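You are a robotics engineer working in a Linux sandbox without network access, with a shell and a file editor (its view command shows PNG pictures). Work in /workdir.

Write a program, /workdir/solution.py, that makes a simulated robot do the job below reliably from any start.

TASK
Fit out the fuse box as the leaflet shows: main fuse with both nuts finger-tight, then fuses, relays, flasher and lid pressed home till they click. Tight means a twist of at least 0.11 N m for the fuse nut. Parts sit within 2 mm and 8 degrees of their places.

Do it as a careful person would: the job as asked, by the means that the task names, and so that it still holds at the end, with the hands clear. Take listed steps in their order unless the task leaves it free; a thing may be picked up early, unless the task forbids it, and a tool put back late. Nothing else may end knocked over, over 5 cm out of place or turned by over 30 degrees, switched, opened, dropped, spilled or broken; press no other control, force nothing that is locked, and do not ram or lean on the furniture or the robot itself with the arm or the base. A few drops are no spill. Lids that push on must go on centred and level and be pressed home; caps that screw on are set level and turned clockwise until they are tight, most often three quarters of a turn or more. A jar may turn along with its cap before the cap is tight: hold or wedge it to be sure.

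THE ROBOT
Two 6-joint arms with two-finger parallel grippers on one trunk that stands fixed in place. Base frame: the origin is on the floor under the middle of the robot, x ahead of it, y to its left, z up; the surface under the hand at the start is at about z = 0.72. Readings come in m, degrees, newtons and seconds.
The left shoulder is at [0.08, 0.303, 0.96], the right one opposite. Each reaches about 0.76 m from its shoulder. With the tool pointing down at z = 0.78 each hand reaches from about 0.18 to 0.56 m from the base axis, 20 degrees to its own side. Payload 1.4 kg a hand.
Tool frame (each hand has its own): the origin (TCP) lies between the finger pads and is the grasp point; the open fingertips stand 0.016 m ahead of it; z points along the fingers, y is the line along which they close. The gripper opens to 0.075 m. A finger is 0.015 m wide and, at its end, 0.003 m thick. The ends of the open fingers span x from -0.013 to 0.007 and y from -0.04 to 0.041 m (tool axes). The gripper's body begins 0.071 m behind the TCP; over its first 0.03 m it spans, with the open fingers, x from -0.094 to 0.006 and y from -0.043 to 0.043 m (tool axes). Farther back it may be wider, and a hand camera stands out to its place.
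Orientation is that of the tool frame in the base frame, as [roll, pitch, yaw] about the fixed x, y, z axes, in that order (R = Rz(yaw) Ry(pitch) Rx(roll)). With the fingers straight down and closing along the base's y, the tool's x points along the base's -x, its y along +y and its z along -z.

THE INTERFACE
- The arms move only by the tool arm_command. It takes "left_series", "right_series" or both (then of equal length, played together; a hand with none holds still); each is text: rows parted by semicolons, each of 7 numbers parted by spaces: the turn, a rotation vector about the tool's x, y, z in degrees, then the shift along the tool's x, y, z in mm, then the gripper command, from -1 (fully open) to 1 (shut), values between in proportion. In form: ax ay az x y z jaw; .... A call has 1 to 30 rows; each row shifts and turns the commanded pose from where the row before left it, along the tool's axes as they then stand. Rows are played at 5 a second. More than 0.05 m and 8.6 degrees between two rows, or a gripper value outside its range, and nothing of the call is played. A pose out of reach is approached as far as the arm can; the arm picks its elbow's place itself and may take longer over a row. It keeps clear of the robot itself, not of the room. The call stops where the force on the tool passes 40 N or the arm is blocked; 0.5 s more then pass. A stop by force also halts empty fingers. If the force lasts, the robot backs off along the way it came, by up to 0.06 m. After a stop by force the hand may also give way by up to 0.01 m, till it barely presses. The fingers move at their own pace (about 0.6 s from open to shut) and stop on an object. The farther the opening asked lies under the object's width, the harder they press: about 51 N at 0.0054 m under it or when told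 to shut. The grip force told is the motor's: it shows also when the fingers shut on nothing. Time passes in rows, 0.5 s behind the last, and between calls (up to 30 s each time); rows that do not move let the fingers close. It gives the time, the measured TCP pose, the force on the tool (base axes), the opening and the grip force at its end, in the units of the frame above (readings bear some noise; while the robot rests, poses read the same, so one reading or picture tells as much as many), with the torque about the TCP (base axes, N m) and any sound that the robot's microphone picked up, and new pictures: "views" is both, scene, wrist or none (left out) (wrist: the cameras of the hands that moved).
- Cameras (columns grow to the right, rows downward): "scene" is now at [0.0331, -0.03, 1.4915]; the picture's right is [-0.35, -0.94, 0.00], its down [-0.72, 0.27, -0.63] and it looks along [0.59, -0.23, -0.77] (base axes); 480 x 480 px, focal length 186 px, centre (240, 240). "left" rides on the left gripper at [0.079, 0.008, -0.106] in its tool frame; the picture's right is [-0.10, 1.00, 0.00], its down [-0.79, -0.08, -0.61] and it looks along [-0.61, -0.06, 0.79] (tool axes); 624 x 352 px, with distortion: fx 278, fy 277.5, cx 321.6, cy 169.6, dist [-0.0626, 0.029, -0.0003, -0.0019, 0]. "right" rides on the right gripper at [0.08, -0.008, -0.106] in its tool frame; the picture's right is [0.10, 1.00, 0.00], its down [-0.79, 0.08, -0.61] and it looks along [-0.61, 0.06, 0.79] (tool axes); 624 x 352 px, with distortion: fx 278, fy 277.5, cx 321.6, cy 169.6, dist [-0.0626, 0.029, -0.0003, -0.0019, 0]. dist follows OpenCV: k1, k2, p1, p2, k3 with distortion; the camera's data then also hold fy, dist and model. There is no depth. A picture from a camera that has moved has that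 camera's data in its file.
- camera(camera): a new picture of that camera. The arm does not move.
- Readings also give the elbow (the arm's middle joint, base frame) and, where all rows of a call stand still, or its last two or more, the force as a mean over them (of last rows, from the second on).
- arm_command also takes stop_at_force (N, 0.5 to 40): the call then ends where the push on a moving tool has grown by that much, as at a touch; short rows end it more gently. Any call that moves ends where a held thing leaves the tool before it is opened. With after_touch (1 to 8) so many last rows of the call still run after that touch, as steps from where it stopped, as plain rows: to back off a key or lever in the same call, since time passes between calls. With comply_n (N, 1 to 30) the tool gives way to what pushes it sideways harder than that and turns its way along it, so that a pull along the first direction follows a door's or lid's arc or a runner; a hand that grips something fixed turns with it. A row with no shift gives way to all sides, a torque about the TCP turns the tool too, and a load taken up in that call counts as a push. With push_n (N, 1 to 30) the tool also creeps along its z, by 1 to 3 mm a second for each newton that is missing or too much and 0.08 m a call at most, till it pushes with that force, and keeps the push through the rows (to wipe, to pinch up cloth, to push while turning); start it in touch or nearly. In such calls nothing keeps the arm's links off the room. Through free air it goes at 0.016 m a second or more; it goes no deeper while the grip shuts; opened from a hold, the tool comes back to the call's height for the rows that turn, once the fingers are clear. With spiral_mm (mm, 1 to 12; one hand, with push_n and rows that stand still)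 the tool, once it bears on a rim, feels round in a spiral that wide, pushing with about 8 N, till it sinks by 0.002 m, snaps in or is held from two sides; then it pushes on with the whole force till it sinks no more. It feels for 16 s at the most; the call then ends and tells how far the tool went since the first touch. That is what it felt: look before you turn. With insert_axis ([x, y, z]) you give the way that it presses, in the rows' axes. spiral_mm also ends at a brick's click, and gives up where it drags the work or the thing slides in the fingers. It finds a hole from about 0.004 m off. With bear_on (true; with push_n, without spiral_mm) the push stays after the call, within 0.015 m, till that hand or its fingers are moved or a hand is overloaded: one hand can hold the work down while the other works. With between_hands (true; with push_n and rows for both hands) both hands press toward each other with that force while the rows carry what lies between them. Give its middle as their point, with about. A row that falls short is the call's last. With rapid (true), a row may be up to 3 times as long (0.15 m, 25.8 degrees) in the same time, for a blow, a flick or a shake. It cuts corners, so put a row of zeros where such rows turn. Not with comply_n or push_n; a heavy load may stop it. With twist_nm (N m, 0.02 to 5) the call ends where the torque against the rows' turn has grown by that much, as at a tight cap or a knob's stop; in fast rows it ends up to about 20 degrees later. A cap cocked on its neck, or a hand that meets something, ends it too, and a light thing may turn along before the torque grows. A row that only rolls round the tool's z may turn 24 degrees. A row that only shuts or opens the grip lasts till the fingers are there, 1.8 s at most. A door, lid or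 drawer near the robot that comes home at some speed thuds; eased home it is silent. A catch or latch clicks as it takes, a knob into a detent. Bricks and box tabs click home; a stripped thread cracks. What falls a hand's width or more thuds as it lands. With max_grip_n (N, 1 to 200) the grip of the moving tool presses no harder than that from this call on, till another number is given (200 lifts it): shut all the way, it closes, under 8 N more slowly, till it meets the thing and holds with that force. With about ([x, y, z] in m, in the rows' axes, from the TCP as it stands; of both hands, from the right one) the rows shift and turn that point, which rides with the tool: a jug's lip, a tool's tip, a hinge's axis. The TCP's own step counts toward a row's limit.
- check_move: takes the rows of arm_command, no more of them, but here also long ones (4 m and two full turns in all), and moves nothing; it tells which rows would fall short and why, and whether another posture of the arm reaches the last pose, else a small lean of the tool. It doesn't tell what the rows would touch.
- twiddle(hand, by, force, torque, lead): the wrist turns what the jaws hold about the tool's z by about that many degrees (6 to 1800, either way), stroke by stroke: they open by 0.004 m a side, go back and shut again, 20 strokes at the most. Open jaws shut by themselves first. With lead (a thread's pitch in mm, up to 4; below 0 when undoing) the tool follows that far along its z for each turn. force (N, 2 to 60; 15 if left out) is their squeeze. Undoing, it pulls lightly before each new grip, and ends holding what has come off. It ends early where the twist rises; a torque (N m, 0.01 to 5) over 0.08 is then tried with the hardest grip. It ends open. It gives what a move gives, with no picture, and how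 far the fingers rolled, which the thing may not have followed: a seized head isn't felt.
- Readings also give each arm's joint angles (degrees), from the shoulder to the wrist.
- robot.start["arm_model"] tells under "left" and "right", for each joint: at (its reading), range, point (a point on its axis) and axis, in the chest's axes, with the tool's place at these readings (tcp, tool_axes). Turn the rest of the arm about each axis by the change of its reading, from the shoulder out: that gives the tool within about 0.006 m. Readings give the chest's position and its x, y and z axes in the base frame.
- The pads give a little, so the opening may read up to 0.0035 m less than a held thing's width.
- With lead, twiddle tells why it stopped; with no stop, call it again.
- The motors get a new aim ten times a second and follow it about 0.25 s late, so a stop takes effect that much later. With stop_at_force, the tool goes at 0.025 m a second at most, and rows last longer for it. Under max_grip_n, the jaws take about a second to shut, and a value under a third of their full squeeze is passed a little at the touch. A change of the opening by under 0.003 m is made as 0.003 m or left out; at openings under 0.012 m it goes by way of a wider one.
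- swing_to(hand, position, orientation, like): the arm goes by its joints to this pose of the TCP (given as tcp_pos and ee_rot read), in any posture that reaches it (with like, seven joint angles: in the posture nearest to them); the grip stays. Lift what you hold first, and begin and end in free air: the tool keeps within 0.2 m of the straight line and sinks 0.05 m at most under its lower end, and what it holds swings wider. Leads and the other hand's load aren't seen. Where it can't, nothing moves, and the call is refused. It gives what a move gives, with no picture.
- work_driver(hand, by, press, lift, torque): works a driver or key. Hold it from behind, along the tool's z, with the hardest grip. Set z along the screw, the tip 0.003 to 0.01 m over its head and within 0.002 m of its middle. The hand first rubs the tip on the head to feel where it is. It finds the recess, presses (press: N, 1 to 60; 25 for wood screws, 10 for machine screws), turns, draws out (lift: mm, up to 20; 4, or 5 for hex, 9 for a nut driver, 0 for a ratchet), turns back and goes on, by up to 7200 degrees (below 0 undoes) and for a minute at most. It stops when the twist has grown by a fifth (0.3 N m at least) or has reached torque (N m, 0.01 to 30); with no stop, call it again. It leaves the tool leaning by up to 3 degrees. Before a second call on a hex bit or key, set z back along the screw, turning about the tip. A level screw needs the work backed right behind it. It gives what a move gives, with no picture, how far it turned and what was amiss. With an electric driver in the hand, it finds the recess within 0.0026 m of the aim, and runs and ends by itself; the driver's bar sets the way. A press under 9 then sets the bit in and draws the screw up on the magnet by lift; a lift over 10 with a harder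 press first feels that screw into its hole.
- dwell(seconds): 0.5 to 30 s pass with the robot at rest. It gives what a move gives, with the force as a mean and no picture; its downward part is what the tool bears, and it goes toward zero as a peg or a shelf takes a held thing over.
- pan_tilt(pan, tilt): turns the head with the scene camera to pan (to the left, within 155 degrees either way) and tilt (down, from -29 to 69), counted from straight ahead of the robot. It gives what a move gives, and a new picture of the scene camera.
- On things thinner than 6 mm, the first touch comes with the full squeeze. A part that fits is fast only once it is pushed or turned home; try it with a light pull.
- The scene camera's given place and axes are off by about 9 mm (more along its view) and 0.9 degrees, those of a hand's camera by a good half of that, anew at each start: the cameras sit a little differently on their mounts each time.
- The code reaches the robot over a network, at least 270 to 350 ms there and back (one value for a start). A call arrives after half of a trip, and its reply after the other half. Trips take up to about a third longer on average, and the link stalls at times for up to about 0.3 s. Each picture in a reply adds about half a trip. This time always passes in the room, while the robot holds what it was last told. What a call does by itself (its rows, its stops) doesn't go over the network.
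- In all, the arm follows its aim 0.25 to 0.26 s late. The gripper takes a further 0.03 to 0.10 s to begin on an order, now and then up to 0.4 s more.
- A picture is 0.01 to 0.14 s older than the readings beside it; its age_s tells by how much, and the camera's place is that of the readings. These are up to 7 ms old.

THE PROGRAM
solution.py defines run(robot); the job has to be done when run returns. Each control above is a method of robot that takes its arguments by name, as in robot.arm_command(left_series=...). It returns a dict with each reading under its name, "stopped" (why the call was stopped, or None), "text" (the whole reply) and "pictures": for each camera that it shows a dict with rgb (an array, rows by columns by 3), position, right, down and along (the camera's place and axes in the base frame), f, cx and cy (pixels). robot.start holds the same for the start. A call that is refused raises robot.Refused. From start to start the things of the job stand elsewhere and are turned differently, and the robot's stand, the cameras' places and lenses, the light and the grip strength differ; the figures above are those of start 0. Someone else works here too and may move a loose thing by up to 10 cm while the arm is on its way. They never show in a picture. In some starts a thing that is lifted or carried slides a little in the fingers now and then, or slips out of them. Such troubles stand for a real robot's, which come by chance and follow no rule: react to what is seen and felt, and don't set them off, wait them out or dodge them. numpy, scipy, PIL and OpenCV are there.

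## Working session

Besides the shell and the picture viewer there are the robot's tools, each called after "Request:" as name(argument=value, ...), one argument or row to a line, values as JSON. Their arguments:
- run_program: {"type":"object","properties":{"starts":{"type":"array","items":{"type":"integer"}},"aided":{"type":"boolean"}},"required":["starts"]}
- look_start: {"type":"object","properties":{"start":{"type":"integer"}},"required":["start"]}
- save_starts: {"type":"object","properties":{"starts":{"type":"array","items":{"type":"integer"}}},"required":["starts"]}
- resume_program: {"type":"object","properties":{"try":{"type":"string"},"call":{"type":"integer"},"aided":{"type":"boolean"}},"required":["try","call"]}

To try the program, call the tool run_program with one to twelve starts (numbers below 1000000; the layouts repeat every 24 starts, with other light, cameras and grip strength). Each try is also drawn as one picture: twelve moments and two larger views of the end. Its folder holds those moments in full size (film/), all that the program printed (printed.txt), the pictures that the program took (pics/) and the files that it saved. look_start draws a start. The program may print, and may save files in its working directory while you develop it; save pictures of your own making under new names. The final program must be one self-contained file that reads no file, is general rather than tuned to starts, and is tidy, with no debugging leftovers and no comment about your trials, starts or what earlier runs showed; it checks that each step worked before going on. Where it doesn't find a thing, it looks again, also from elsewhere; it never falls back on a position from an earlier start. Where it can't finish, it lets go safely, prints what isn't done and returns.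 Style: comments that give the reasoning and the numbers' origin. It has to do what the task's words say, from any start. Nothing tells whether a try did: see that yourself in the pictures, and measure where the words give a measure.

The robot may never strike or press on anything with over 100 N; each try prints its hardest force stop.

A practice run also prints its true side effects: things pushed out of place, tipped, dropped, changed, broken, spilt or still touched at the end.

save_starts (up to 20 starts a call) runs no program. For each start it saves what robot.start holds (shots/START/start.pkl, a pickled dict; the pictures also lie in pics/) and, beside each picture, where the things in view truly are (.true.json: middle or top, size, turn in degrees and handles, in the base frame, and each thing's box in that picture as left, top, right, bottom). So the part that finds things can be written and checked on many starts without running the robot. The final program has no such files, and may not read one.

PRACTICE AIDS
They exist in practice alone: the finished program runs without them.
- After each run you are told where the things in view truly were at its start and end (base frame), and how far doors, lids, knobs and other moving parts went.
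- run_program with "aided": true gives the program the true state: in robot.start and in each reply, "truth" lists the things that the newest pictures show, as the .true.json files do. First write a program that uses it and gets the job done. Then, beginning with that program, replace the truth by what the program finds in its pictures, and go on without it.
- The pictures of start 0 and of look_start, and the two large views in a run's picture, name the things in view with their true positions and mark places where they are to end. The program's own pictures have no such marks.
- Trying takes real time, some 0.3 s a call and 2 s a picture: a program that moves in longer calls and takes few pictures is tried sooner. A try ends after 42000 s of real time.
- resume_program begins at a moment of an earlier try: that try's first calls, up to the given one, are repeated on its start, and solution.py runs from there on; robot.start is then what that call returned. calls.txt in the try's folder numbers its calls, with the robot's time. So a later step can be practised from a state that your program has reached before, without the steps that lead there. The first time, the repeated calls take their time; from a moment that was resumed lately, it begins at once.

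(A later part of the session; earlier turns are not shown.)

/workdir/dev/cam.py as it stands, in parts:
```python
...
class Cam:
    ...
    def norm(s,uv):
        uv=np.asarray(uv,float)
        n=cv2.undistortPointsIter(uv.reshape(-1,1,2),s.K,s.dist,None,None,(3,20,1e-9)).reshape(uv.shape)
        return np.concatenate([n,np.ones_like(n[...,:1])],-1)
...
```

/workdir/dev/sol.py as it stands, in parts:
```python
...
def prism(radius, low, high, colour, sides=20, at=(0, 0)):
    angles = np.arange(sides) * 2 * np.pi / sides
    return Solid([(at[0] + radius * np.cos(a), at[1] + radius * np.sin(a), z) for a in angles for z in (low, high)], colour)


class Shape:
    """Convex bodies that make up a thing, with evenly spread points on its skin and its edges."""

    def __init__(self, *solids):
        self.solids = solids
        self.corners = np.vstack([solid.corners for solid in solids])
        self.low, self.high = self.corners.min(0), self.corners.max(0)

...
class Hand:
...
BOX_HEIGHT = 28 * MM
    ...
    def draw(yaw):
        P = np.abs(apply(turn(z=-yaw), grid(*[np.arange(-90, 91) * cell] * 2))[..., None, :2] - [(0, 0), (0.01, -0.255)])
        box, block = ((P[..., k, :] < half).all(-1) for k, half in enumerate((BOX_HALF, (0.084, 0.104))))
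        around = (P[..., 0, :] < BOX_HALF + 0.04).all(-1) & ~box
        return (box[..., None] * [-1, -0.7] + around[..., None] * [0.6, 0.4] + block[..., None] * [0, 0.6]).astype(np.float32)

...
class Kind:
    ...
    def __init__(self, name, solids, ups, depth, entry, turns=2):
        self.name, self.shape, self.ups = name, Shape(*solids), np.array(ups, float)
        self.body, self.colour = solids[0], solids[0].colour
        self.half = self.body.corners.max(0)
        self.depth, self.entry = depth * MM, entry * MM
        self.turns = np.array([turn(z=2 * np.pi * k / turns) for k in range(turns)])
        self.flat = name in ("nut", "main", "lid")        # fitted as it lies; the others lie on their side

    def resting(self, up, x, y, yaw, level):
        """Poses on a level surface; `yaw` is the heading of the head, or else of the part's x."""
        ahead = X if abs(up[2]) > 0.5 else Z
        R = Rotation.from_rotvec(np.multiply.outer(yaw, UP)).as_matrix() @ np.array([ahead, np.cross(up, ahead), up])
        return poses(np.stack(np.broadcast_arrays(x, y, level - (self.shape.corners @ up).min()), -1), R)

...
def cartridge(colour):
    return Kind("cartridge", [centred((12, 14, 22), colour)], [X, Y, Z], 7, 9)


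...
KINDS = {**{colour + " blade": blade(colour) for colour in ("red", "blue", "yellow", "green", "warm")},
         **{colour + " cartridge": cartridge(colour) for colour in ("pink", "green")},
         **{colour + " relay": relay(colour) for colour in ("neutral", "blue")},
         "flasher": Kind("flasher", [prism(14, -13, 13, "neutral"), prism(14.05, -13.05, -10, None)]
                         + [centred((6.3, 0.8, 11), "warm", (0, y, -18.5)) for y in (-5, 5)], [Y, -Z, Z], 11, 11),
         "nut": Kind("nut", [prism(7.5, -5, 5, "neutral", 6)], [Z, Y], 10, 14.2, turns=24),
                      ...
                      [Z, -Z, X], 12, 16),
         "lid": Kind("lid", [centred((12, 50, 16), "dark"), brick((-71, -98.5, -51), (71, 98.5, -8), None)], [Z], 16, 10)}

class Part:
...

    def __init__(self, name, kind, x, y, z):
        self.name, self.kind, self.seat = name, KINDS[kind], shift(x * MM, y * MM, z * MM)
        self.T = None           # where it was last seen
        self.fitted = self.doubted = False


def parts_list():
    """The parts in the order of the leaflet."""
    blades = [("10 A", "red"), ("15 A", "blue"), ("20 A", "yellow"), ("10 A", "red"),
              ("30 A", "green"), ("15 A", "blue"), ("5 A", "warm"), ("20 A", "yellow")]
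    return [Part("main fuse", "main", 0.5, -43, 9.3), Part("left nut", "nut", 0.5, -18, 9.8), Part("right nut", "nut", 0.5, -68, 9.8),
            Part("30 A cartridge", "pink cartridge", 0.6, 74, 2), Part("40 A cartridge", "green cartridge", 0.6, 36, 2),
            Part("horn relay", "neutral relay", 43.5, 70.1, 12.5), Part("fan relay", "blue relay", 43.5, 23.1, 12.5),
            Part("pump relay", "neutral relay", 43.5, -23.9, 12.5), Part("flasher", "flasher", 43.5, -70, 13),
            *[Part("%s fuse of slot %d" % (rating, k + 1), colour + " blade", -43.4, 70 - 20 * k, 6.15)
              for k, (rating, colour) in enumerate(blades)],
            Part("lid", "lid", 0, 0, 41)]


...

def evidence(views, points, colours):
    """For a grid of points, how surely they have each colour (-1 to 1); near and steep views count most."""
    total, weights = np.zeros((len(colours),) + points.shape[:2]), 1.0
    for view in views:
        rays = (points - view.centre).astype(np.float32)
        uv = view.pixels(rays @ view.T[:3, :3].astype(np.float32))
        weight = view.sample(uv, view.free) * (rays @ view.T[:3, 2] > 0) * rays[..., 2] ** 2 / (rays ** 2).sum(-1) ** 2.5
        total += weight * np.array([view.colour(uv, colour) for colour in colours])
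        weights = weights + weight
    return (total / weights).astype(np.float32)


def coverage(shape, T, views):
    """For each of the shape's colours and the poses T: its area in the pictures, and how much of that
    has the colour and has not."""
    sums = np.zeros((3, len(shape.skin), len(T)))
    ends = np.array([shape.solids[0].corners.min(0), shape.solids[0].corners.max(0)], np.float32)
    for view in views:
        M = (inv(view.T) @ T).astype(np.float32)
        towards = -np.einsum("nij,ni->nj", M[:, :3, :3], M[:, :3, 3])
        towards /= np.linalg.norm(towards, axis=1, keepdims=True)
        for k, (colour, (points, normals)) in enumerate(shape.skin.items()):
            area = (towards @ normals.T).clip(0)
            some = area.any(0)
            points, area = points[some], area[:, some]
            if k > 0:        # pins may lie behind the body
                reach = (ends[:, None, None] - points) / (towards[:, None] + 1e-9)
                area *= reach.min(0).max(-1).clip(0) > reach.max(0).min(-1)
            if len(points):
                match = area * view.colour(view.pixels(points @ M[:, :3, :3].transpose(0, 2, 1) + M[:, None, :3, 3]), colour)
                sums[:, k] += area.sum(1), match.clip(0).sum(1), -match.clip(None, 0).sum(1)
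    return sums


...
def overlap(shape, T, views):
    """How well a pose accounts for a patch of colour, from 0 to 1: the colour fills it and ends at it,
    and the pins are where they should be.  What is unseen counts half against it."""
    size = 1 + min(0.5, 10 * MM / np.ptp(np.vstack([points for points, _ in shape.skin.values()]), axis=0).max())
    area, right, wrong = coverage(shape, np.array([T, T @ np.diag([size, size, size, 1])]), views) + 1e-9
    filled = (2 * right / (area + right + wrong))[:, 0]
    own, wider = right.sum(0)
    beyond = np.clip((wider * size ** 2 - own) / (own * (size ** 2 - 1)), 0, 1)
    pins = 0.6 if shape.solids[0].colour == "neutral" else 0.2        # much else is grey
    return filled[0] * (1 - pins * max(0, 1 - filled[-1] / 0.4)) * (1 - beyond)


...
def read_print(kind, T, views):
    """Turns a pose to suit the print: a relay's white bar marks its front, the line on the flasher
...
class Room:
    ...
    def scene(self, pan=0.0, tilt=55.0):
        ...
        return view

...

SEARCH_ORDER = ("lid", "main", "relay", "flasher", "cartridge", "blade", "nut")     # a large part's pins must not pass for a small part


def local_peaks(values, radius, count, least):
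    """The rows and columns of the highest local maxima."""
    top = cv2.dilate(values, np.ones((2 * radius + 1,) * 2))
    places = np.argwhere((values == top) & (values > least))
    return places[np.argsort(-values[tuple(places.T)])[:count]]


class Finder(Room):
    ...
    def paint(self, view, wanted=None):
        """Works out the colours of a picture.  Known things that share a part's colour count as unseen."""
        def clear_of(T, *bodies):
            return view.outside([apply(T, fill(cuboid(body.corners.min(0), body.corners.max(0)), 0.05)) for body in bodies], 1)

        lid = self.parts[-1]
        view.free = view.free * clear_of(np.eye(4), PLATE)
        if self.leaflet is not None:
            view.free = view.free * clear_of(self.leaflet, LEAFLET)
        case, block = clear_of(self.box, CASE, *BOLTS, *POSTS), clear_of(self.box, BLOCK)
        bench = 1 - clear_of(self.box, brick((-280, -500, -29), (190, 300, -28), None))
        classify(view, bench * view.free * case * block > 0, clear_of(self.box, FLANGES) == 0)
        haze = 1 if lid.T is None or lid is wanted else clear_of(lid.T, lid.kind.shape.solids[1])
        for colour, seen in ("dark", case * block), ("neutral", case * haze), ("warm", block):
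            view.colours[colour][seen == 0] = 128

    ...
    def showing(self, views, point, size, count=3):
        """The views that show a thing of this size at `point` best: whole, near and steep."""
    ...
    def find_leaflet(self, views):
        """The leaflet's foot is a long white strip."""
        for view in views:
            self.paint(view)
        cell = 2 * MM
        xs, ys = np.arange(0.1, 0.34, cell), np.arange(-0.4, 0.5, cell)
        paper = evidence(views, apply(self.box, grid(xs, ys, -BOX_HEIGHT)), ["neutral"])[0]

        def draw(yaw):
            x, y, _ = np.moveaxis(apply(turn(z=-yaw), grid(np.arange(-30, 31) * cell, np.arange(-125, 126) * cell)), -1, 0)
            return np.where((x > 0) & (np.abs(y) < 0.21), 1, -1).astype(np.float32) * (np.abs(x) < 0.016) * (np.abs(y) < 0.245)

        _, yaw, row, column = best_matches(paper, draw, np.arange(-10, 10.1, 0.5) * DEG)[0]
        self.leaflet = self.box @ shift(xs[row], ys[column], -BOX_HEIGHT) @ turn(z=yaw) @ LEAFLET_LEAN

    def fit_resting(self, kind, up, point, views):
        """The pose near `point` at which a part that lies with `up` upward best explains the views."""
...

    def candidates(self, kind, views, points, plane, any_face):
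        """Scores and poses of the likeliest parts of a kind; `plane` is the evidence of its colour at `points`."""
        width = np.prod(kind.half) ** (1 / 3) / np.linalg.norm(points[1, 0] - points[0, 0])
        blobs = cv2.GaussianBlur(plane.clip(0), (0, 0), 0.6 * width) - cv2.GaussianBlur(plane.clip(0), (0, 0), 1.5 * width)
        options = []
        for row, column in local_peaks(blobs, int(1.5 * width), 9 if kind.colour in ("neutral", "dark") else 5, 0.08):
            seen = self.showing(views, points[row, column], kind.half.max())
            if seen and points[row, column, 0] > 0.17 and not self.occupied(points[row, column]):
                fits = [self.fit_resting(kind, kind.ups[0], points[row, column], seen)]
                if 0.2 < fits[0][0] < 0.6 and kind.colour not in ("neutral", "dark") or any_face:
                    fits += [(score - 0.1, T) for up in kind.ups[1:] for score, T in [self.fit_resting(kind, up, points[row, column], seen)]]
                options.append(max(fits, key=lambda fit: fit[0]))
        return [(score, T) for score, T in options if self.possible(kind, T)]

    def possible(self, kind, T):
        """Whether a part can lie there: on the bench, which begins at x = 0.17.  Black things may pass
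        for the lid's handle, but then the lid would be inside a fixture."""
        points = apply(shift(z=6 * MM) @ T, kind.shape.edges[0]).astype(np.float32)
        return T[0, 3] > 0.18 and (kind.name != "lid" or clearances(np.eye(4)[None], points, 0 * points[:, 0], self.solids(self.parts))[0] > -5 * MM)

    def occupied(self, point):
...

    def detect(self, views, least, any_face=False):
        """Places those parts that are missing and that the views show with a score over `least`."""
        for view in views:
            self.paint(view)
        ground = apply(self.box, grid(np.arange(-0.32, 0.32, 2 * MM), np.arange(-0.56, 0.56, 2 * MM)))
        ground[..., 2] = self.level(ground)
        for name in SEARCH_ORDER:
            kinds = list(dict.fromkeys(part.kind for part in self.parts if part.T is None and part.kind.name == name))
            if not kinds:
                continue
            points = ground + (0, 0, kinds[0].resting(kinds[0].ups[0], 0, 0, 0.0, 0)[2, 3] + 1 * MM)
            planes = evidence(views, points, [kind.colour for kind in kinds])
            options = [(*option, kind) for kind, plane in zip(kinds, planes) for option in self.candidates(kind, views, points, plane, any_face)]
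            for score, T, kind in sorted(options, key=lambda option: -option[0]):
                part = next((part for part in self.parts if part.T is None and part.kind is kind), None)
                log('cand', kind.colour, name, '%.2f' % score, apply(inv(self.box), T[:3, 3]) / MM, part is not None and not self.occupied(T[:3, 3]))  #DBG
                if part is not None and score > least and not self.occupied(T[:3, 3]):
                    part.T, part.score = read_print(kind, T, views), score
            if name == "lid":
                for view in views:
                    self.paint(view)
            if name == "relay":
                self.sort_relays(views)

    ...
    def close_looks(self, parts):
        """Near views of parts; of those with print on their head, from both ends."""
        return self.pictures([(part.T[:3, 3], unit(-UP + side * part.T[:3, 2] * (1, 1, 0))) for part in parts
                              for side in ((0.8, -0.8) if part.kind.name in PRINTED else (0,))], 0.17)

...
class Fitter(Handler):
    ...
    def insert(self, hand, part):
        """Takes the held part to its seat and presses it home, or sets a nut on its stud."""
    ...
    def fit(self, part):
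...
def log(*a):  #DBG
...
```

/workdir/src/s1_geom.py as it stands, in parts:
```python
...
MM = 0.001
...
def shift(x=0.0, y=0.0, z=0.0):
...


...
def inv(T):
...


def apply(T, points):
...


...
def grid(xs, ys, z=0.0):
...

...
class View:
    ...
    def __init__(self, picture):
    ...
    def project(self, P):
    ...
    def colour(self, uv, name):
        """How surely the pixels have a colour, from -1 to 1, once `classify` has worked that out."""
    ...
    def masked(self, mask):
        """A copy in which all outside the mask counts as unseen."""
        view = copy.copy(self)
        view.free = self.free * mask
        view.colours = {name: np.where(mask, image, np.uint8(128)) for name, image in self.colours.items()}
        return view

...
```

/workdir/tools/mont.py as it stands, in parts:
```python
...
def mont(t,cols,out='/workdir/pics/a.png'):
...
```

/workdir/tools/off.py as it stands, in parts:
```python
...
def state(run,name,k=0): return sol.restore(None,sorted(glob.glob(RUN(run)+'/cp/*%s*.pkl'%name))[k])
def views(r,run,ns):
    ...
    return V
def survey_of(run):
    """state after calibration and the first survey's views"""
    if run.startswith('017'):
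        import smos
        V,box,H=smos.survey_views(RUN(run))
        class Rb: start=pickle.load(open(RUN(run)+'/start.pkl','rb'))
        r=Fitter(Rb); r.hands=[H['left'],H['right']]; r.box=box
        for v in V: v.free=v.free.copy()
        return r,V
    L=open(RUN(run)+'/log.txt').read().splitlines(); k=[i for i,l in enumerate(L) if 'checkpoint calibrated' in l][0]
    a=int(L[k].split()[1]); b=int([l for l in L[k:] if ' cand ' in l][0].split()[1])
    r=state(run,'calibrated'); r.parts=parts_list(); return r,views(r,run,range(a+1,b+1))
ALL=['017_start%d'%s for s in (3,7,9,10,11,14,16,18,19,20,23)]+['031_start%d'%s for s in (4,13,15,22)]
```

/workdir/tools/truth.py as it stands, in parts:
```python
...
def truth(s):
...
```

View /workdir/pics/a.png

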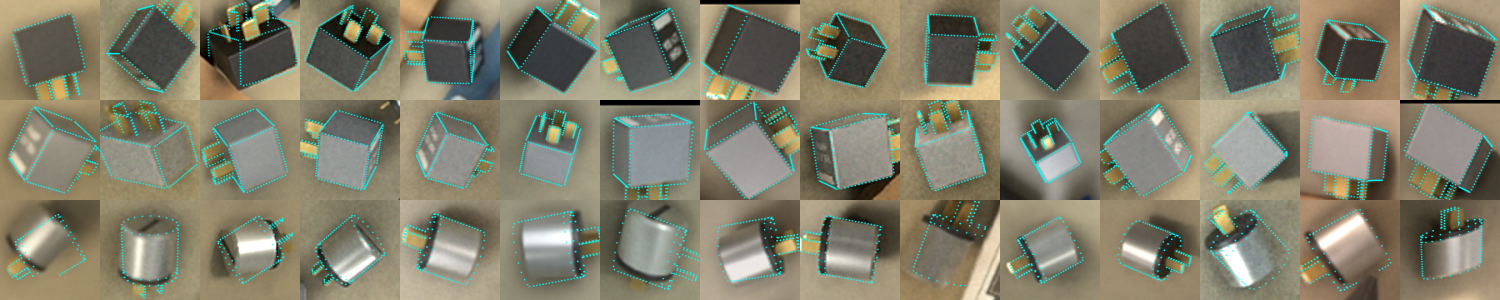

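```bash
cd /workdir && tools/ed <<'E'
sub('s3k','prism(14, -13, 13, "neutral"), prism(14.05, -13.05, -10, None)','prism(14, -10, 13, "neutral"), prism(14, -13, -10, "dark")')
E
OMP_NUM_THREADS=1 python3 /tmp/n1.py | cut -d'|' -f3 | tr '\n' ';'; cat > /tmp/n2.py <<'E'
import sys;sys.path.insert(0,'/workdir/tools')
from off import *
t=[]
for run,n in (('031_start22',107),('031_start4',162),('031_start4',163)):
    r=state(run,'found'); r.parts=parts_list(); v=views(r,run,[n])[0]; r.paint(v)
    c=np.array([0.203,-0.16,.734] if '22' in run else [0.609,0.039,.734])
    k=KINDS['flasher']; f=r.fit_resting(k,k.ups[0],c,[v]); print(f[0],f[1][:3,3])
    t+=[draw(v,[(k.shape,f[1])],None,120,2.5)]
    v.rgb=np.dstack([v.colours[x] for x in ('warm','neutral','dark')]); t+=[draw(v,[(k.shape,f[1])],None,120,2.5)]
a=cv2.imread('pics/a.png')[200:]
mont([a,np.hstack(t[:5])],1)
E
OMP_NUM_THREADS=1 python3 /tmp/n2.py
```

```text
 f 14  0.00 0.06 56 -0.03 0.25; f 15 -0.05 0.14 24  0.28 0.46; f 15  0.00 0.14 27  0.06 0.96; f 15  0.08 0.06 61  0.14 0.60; f 22  0.20 0.52 20  0.16 0.18; f 41  0.17 0.72 58 -0.03 0.96; f 39  0.24 0.24 26  0.24 0.93; f 35  0.16 0.52 43  0.11 0.76; f 43  0.03 0.54 19 -0.11 0.35; f 19 -0.06 0.11 52 -0.08 0.16; f 20 -0.05 0.17 69  0.02 0.43; f 33  0.14 0.52 62  0.06 0.74; f 43 -0.02 0.66 55 -0.02 0.52; f 44 -0.02 0.68 63  0.00 0.69; f 43  0.32 0.49 62  0.33 0.54;0.10535804680484209 [ 0.18 -0.16  0.73]
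0.4455886654697172 [0.61 0.04 0.73]
0.516562363307811 [0.62 0.03 0.73]
```

View /workdir/pics/a.png

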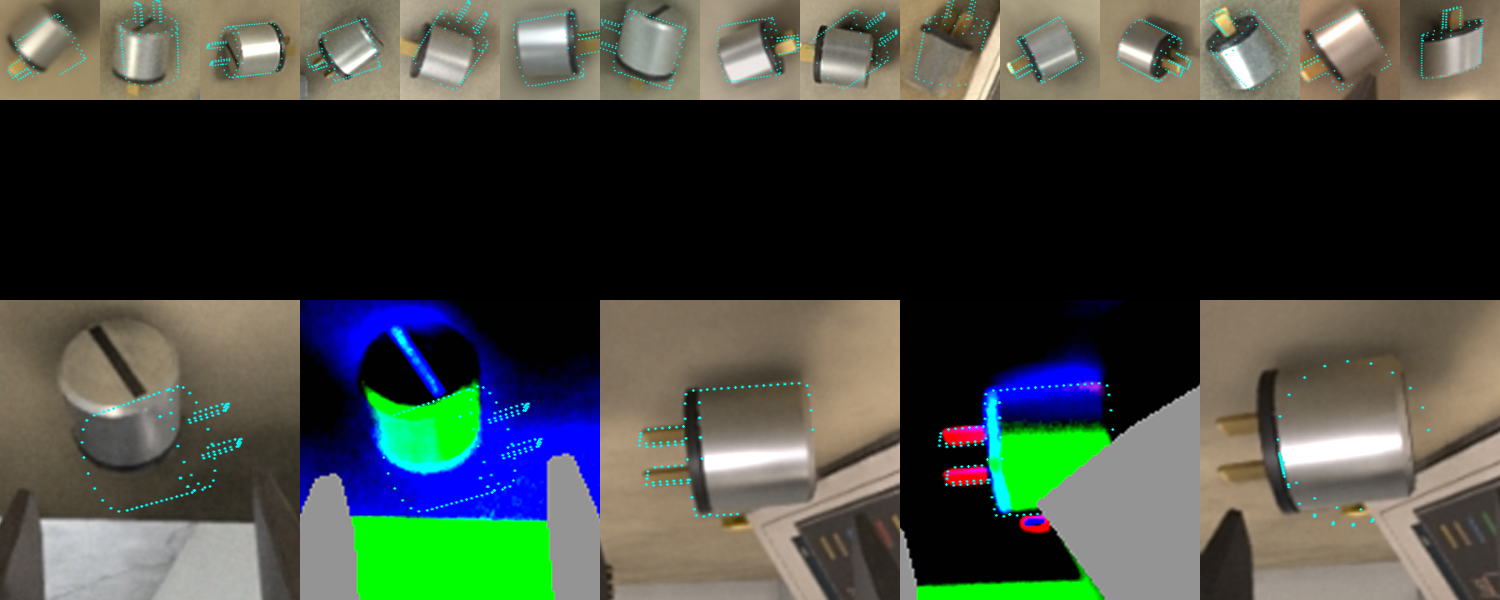

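```bash
cd /workdir && tools/ed <<'E'
sub('s1h','''    def __init__(self, *solids):
        self.solids = solids
''','''    def __init__(self, solids, shiny):
        self.solids, self.shiny = solids, shiny
''')
sub('s3k','Shape(*solids)','Shape(solids, name == "flasher")')
sub('s4v','''            some = area.any(0)
''','''            if k == 0 and shape.shiny:        # metal is grey only where it mirrors the ceiling, not the bench
                up, n = T[:, 2, :3].astype(np.float32), normals / np.linalg.norm(normals, axis=1, keepdims=True)
                area *= 2 * (towards @ n.T) * (up @ n.T) > (towards * up).sum(1, keepdims=True)
            some = area.any(0)
''')
E
OMP_NUM_THREADS=1 python3 /tmp/n1.py | cut -d'|' -f3 | tr '\n' ';';OMP_NUM_THREADS=1 python3 /tmp/n2.py
```

```text
 f 14  0.00 0.06 93  0.03 0.79; f 15 -0.05 0.14 93  0.25 0.58; f 15  0.00 0.14 94  0.06 0.99; f 15  0.08 0.06 80  0.16 0.80; f 22  0.20 0.52 69  0.20 0.46; f 41  0.17 0.72 90  0.11 0.82; f 39  0.24 0.24 86  0.24 0.36; f 35  0.16 0.52 71  0.16 0.54; f 43  0.03 0.54 89 -0.05 0.60; f 19 -0.06 0.11 77 -0.09 0.14; f 20 -0.05 0.17 91  0.02 0.43; f 33  0.14 0.52 71  0.11 0.74; f 43 -0.02 0.66 84  0.03 1.06; f 44 -0.02 0.68 89  0.17 0.65; f 43  0.32 0.49 86  0.33 0.55;0.9352314009290689 [ 0.2  -0.16  0.73]
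0.7251836069419417 [0.61 0.04 0.73]
0.7108757148957692 [0.61 0.05 0.73]
```

View /workdir/pics/a.png

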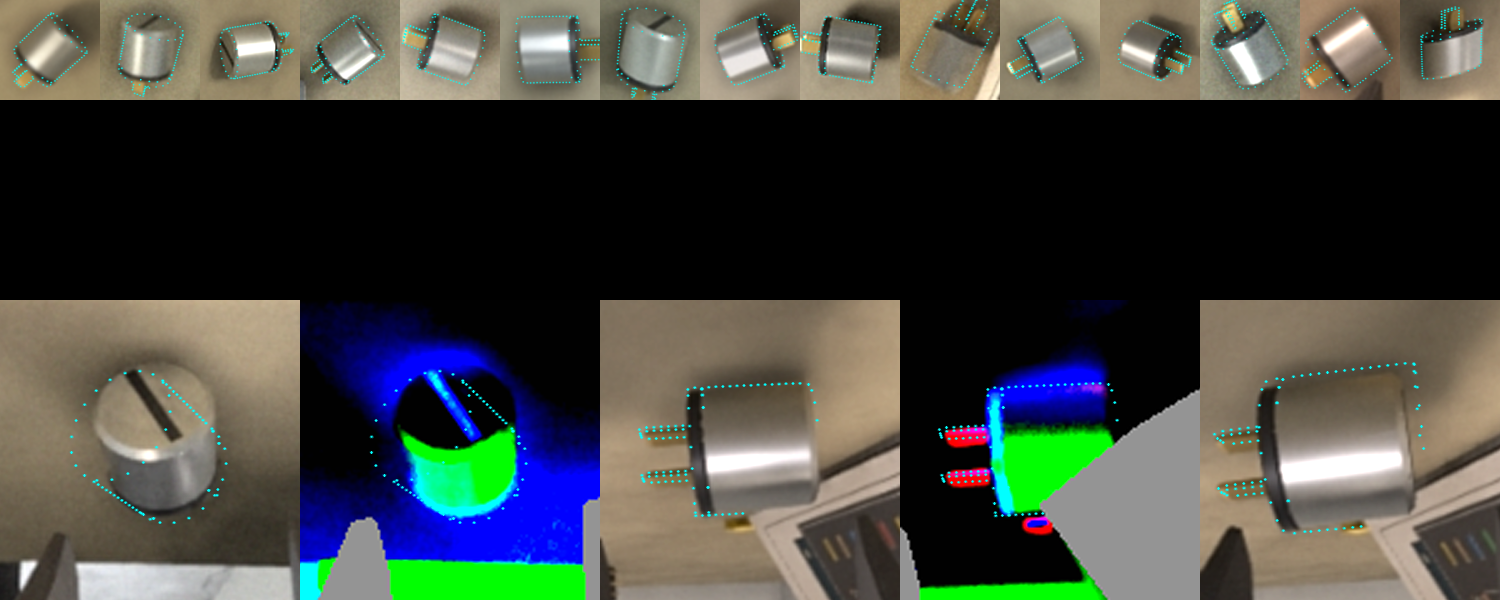

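```bash
cd /workdir && tools/ed <<'E'
cut('s4v','            if k == 0 and shape.shiny','            some = area.any(0)','')
sub('s4v','''            points, area = points[some], area[:, some]
''','''            points, normals, area = points[some], normals[some], area[:, some]
''','''                sums[:, k] +=''','''                if k == 0 and shape.shiny:        # metal is grey where it mirrors the ceiling, but not where it mirrors the bench
                    up, n = T[:, 2, :3].astype(np.float32), normals / np.linalg.norm(normals, axis=1, keepdims=True)
                    rising = 2 * (towards @ n.T) * (up @ n.T) > (towards * up).sum(1, keepdims=True)
                    area, match = area * rising, np.where(rising, match, -0.5 * match.clip(0))
                sums[:, k] +=''')
E
OMP_NUM_THREADS=1 python3 /tmp/n1.py ;OMP_NUM_THREADS=1 python3 /tmp/n2.py
```

```text
 3 h 71 -0.46 0.06 24 -0.46 0.03 | p 86  0.09 0.05 18  0.09 0.20 | f 14  0.00 0.06 91  0.03 0.79
 7 h 54 -0.47 0.11 62 -0.47 0.28 | p 67 -0.09 0.05 44 -0.11 0.03 | f 15 -0.05 0.14 87  0.25 0.71
 9 h 54 -0.68 0.03 42 -0.68 0.03 | p 71  0.13 0.02 56  0.13 0.05 | f 15  0.00 0.14 93  0.06 0.99
10 h 48 -0.60 0.08 40 -0.61 0.11 | p 81  0.22 0.02 42  0.22 0.02 | f 15  0.08 0.06 81  0.16 0.80
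11 h 74 -0.61 0.04 26 -0.59 0.07 | p 84  0.06 0.04 12  0.03 0.21 | f 22  0.20 0.52 69  0.20 0.46
14 h 54 -0.83 0.02 14 -0.83 0.06 | p 62  0.09 0.02 43  0.09 0.02 | f 41  0.17 0.72 87  0.11 0.82
16 h 67 -0.54 0.06 19 -0.54 0.08 | p 85  0.13 0.02 41  0.13 0.02 | f 39  0.24 0.24 85  0.24 0.36
18 h 60 -0.72 0.03 25 -0.72 0.03 | p 72  0.20 0.06 13  0.20 0.06 | f 35  0.16 0.52 70  0.16 0.54
19 h 52 -0.71 0.05 48 -0.71 0.05 | p 82  0.13 0.03 14  0.13 0.14 | f 43  0.03 0.54 88 -0.05 0.60
20 h 63 -0.63 0.05 22 -0.65 0.06 | p 79  0.16 0.05 43  0.16 0.05 | f 19 -0.06 0.11 77 -0.09 0.14
23 h 60 -0.76 0.02 66 -0.76 0.02 | p 67  0.16 0.03 41  0.16 0.03 | f 20 -0.05 0.17 89  0.02 0.43
 4 h 69 -0.66 0.06 29 -0.65 0.07 | p 92  0.02 0.02 36  0.02 0.02 | f 33  0.14 0.52 83  0.09 0.72
13 h 64 -0.68 0.08 90 -0.68 0.09 | p 91  0.20 0.03 52  0.22 0.03 | f 43 -0.02 0.66 83  0.03 1.06
15 h 71 -0.99 0.05 25 -0.99 0.28 | p 65  0.17 0.02 61  0.17 0.02 | f 44 -0.02 0.68 88  0.19 0.63
22 h 72 -0.69 0.03 28 -0.68 0.03 | p 60  0.41 0.06 20  0.39 0.07 | f 43  0.32 0.49 84  0.33 0.55
0.3300883558811327 [ 0.2  -0.16  0.73]
0.7251835393698368 [0.61 0.04 0.73]
0.710875777404017 [0.61 0.05 0.73]
```

View /workdir/pics/a.png

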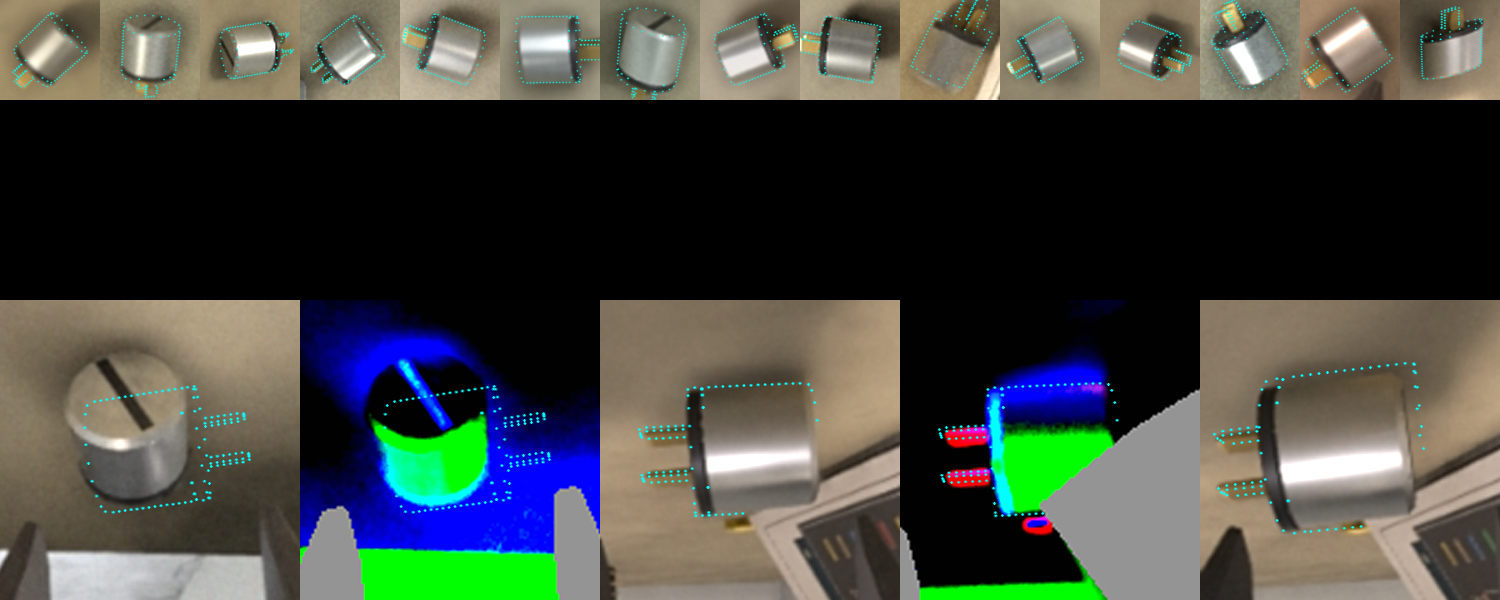

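```bash
cd /workdir && tools/ed <<'E'
sub('s3k','prism(14, -13, -10, "dark")','prism(14, -13, -10, None)')
E
OMP_NUM_THREADS=1 python3 /tmp/n1.py | sed -E 's/ +-?[0-9]\.[0-9]+//g' | tr '\n' ';' ;OMP_NUM_THREADS=1 python3 /tmp/n2.py
```

```text
 3 h 71 19 | p 86 17 | f 14 92; 7 h 54 50 | p 67 52 | f 15 83; 9 h 54 68 | p 71 58 | f 15 82;10 h 48 71 | p 81 53 | f 15 68;11 h 74 16 | p 84 18 | f 22 69;14 h 54 56 | p 62 61 | f 41 16;16 h 67 26 | p 85 38 | f 39 67;18 h 60 69 | p 72 48 | f 35 79;19 h 52 58 | p 82 18 | f 43 96;20 h 63 56 | p 79 63 | f 19 86;23 h 60 63 | p 67 53 | f 20 87; 4 h 69 52 | p 92 24 | f 33 78;13 h 64 62 | p 91 65 | f 43 80;15 h 71 30 | p 65 74 | f 44 89;22 h 72 62 | p 60 66 | f 43 84;0.22289271867696991 [ 0.2  -0.16  0.73]
0.8117762226884248 [0.61 0.04 0.73]
0.8139901593561777 [0.61 0.05 0.73]
```

```bash
cd /workdir && tools/ed <<'E'
sub('s3k','prism(14, -13, -10, None)','prism(14, -13, -10, "black")')
sub('s4v','''    view.colours = {name''','''    maps["black"] = np.minimum(maps["dark"], maps["neutral"])
    view.colours = {name''')
sub('s6','("neutral", case * haze), ','("neutral", case * haze), ("black", case), ')
sub('s6','''SEARCH_ORDER = ("lid", "main", "relay", "flasher", "cartridge", "blade", "nut")     # a large part's pins must not pass for a small part''',
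'''# Large parts first, so that their pins do not pass for small ones; those that look alike compete.
SEARCH_ORDER = (("lid",), ("main", "relay", "flasher"), ("cartridge",), ("blade",), ("nut",))''')
cut('s6','    def candidates(','    def possible','''    def candidates(self, kind, views, ground, any_face):
        """Scores, poses and views of the likeliest parts of a kind that lie on the points `ground`."""
        points = ground + (0, 0, kind.resting(kind.ups[0], 0, 0, 0.0, 0)[2, 3] + 1 * MM)
        plane = evidence(views, points, kind.colour)
        if kind.name == "lid":        # its dark handle lies in the middle of a haze
            plane = np.minimum(plane, 3 * cv2.blur(evidence(views, points, "haze"), (45, 45)))
        width = np.prod(kind.half) ** (1 / 3) / np.linalg.norm(points[1, 0] - points[0, 0])
        blobs = cv2.GaussianBlur(plane.clip(0), (0, 0), 0.6 * width) - cv2.GaussianBlur(plane.clip(0), (0, 0), 1.5 * width)
        peaks = [point for point in points[tuple(local_peaks(blobs, int(1.5 * width), 0.08).T)] if point[0] > 0.18 and not self.occupied(point)]
        options = []
        for point in peaks[:9 if kind.colour in ("neutral", "dark") else 5]:
            seen = self.showing(views, point, kind.half.max())
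            if seen:
                fits = [self.fit_resting(kind, kind.ups[0], point, seen)]
                if 0.2 < fits[0][0] < 0.6 and kind.colour not in ("neutral", "dark") or any_face:
                    fits += [(score - 0.1, T) for up in kind.ups[1:] for score, T in [self.fit_resting(kind, up, point, seen)]]
                options.append((*max(fits, key=lambda fit: fit[0]), seen))
        return [option for option in options if self.possible(kind, option[1])]

''')
cut('s6','        for name in SEARCH_ORDER','    def survey','''        for names in SEARCH_ORDER:
            missing = [part for part in self.parts if part.T is None and part.kind.name in names]
            options = [(*option, kind) for kind in dict.fromkeys(part.kind for part in missing) for option in self.candidates(kind, views, ground, any_face)]
            for score, T, seen, kind in sorted(options, key=lambda option: -option[0]):
                part = next((part for part in missing if part.T is None and part.kind is kind and part.black in (None, is_black(T, seen))), None)
                if score > 0.15: log('cand', kind.colour, kind.name, '%.2f' % score, apply(inv(self.box), T[:3, 3]) / MM, part is not None and not self.occupied(T[:3, 3]))  #DBG
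                if part is not None and score > least and not self.occupied(T[:3, 3]):
                    part.T, part.score = read_print(kind, T, views), score
            if missing and "lid" in names:
                for view in views:
                    self.paint(view)

''')
sub('s6','''def local_peaks(values, radius, count, least):
    """The rows and columns of the highest local maxima."""''','''def local_peaks(values, radius, least):
    """The rows and columns of the local maxima, highest first."""''','[np.argsort(-values[tuple(places.T)])[:count]]','''[np.argsort(-values[tuple(places.T)])]


def is_black(T, views):
    """Whether the top of a relay-sized thing is black (0.6 of the bench's brightness or less) or grey (0.9 or more)."""
    top = T[:3, 3] + grid(*[np.arange(-8, 9, 2) * MM] * 2, 12 * MM)
    return bool(np.median([view.colour(view.project(top), "shade") for view in views]) < -0.14)''',
'''evidence(views, apply(self.box, grid(xs, ys, -BOX_HEIGHT)), ["neutral"])[0]''','''evidence(views, apply(self.box, grid(xs, ys, -BOX_HEIGHT)), "neutral")''',
'''for part in parts
                              for side in''','''for part in parts
                              if part.kind.name != "lid" for side in''')
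sub('s4v','''def evidence(views, points, colours):
    """For a grid of points, how surely they have each colour (-1 to 1); near and steep views count most."""
    total, weights = np.zeros((len(colours),) + points.shape[:2]), 1.0''','''def evidence(views, points, colour):
    """For a grid of points, how surely they have a colour (-1 to 1); near and steep views count most."""
    total, weights = 0.0, 1.0''','total += weight * np.array([view.colour(uv, colour) for colour in colours])\n        weights = weights + weight','total, weights = total + weight * view.colour(uv, colour), weights + weight',
'''    return filled[0] * (1 - pins * max(0, 1 - filled[-1] / 0.4))''','''    return filled[0] * (1 - pins * max(0, 1 - filled[-1] / 0.4))''')
sub('s3k','''    def __init__(self, name, kind, x, y, z):
        self.name, self.kind, self.seat = name, KINDS[kind], shift(x * MM, y * MM, z * MM)
''','''    def __init__(self, name, kind, x, y, z, black=None):
        self.name, self.kind, self.seat = name, KINDS[kind], shift(x * MM, y * MM, z * MM)
        self.black = black      # what tells it from a grey or black part of like shape
''','0.6, 74, 2)','0.6, 74, -1.5)','0.6, 36, 2)','0.6, 36, -1.5)','70.1, 12.5)','70.1, 12.5, True)','-23.9, 12.5)','-23.9, 12.5, False)','-70, 13)','-70, 13, False)','"lid", 0, 0, 41)','"lid", 0, 0, 46)',
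'[X, Y, Z], 7, 9)','[X, Y, Z], 7, 12.5)','[Z], 16, 10)','[Z], 16, 5)')
E
cat > tools/tfind.py <<'E'
import sys;sys.path.insert(0,'/workdir/tools')
from off import *
from truth import truth
t=[]
for run in sys.argv[1:] or ALL:
    r,V=survey_of(run); t0=time.time(); r.find_leaflet(V); r.detect(V,.25); t2=time.time()
    T=truth(int(run.split('start')[-1])); o=[]
    for p in r.parts:
        if p.T is None: o.append('MISSING %s;'%p.name); t.append(np.zeros((88,88,3),np.uint8)); continue
        c=apply(p.T,(p.kind.shape.low+p.kind.shape.high)/2); th=min(T,key=lambda t:np.linalg.norm(t['centre']-c)); d=np.linalg.norm(th['centre']-c)/MM
        if p.score<.5 or 7<d<25: o.append('%s %.2f %s %.0f;'%(p.name,p.score,th['name'] if d<25 else '',d))
        v=(r.showing(V,p.T[:3,3],.01) or V)[0]; size=2.2*278*(p.kind.shape.high-p.kind.shape.low).max()/np.linalg.norm(v.centre-c)*(.6 if p.kind.name in('lid','main') else 1)
        t.append(cv2.resize(draw(v,[(p.kind.shape,p.T)],c,size,176/size),(88,88),interpolation=cv2.INTER_AREA))
    print(run[9:],'%.1fs'%(t2-t0),*o)
    pickle.dump((r.leaflet,[p.T for p in r.parts]),open('/workdir/dev/found%s.pkl'%run.split('start')[-1],'wb'))
mont(t,18)
E
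OMP_NUM_THREADS=1 python3 tools/tfind.py
```

```text
3 7.3s
7 7.6s right nut 0.46 fuse nut 1; pump relay 0.27 pump relay 8;
9 7.3s
10 7.8s MISSING lid;
11 7.1s horn relay 0.82 horn relay 18; 5 A fuse of slot 7 0.30  73;
14 7.3s right nut 0.39  371; MISSING 10 A fuse of slot 4;
16 6.9s
18 6.8s right nut 0.48  437; MISSING 5 A fuse of slot 7;
19 6.5s
20 7.7s lid 0.34  215;
23 7.4s
4 7.9s MISSING 20 A fuse of slot 8;
13 7.4s 20 A fuse of slot 8 0.46 twenty amp fuse 2;
15 7.8s
22 7.8s
```

View /workdir/pics/a.png

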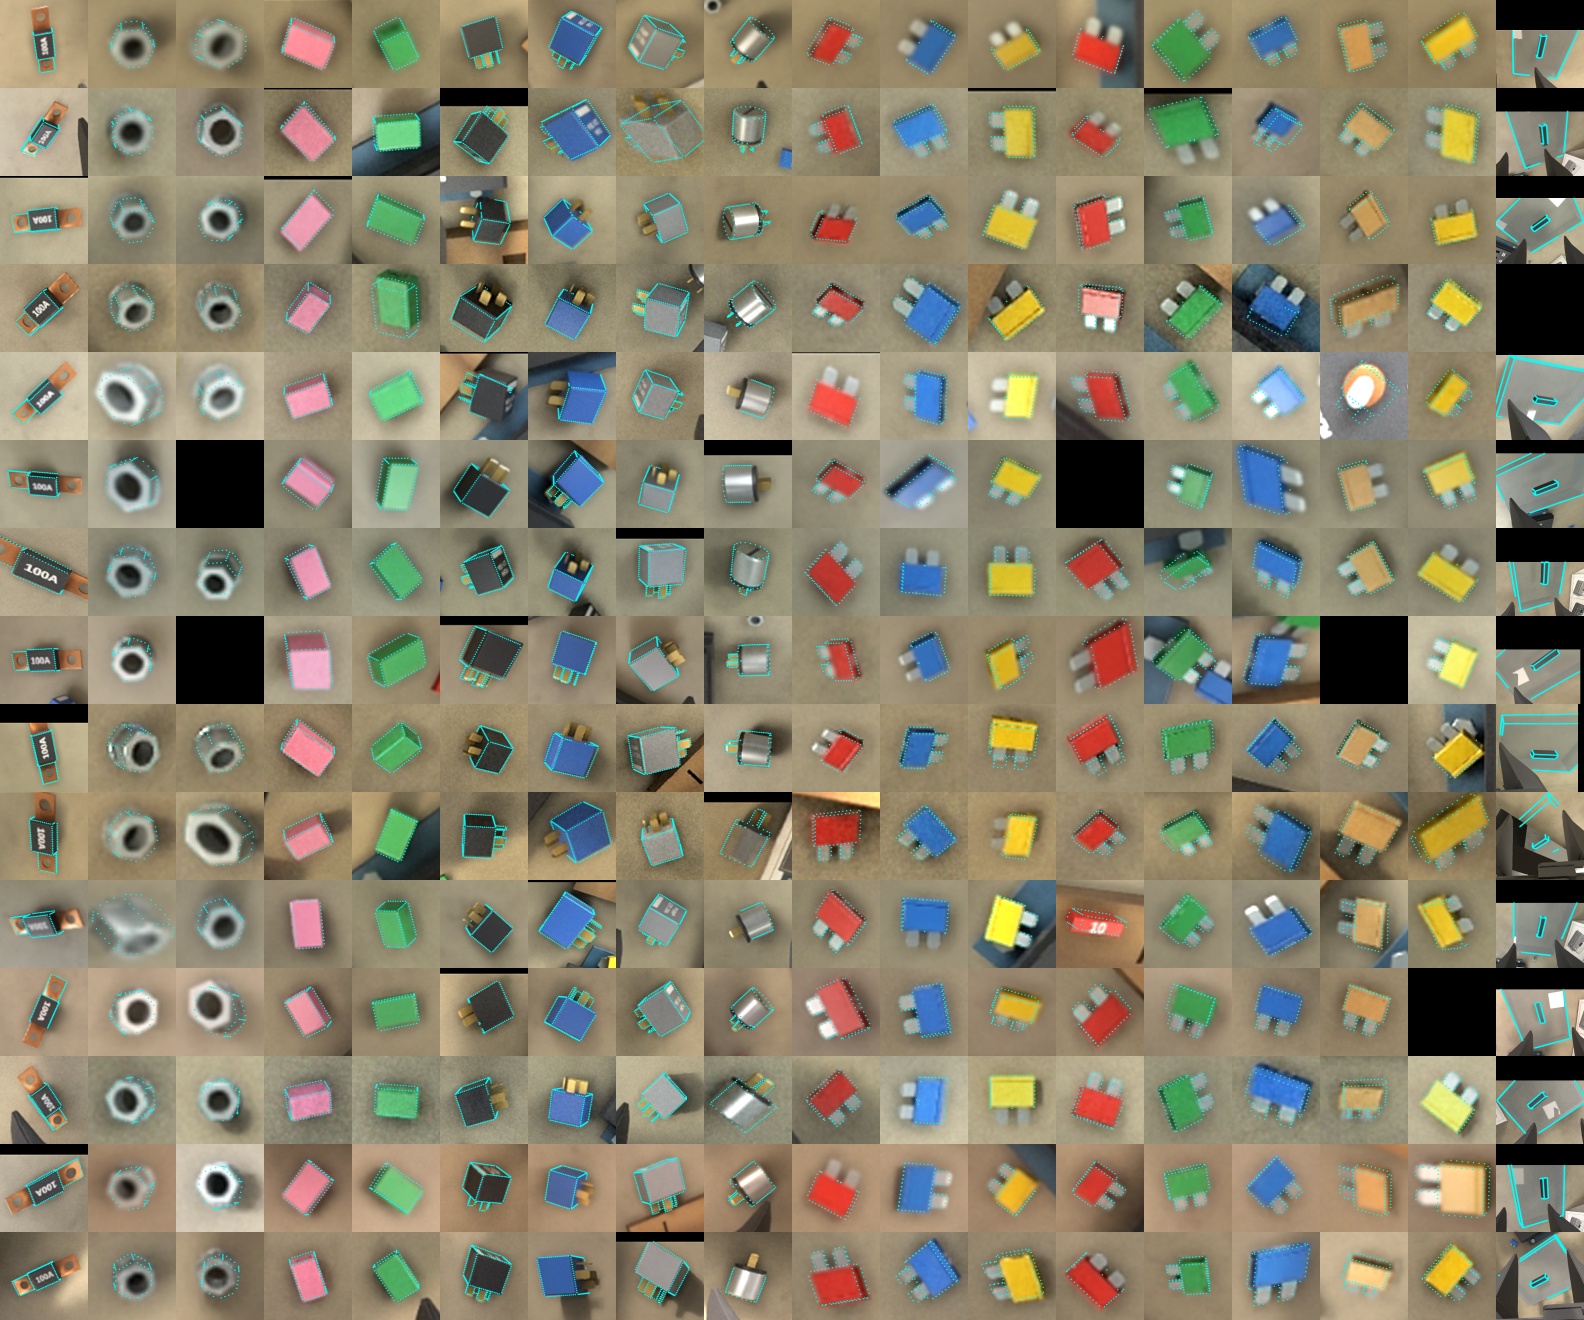

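```bash
cd /workdir && cat > /tmp/t1.py <<'E'
import sys;sys.path.insert(0,'/workdir/tools')
from truth import *
import collections
C=collections.Counter(t['name'] for s in range(24) for t in truth(s)); print(dict(C))
for s in range(24):
    T=truth(s); b=[t for t in T if t['name']=='fuse block']
    print(s,[(t['name'],t['centre'][:2]) for t in T if 'leaflet' in t['name'] or 'lid' in t['name']]) if any('leaflet' in t['name'] or 'lid' in t['name'] for t in T) else 0
E
python3 /tmp/t1.py; python3 - <<'E'
import sys;sys.path.insert(0,'/workdir/tools')
from mont import *
import glob
mont([cv2.imread(glob.glob('/workdir/shots/%d/pics/*scene.png'%s)[0])[:300,:400] for s in (0,1,2,5,6,8,9,12,17,19,20,21)],4)
E
```

```text
{'main fuse': 24, 'ten amp fuse': 47, 'fifteen amp fuse': 45, 'twenty amp fuse': 44, 'horn relay': 24, 'fan relay': 24, 'pump relay': 24, 'flasher unit': 24, 'cartridge fuse': 45, 'fuse nut': 34, 'fuse box lid': 2, 'fuse block': 1, 'short lead boot': 1, 'thirty amp fuse': 23, 'five amp fuse': 22}
0 [('fuse box lid', [0.673, 0.062])]
8 [('fuse box lid', [0.608, 0.154])]
```

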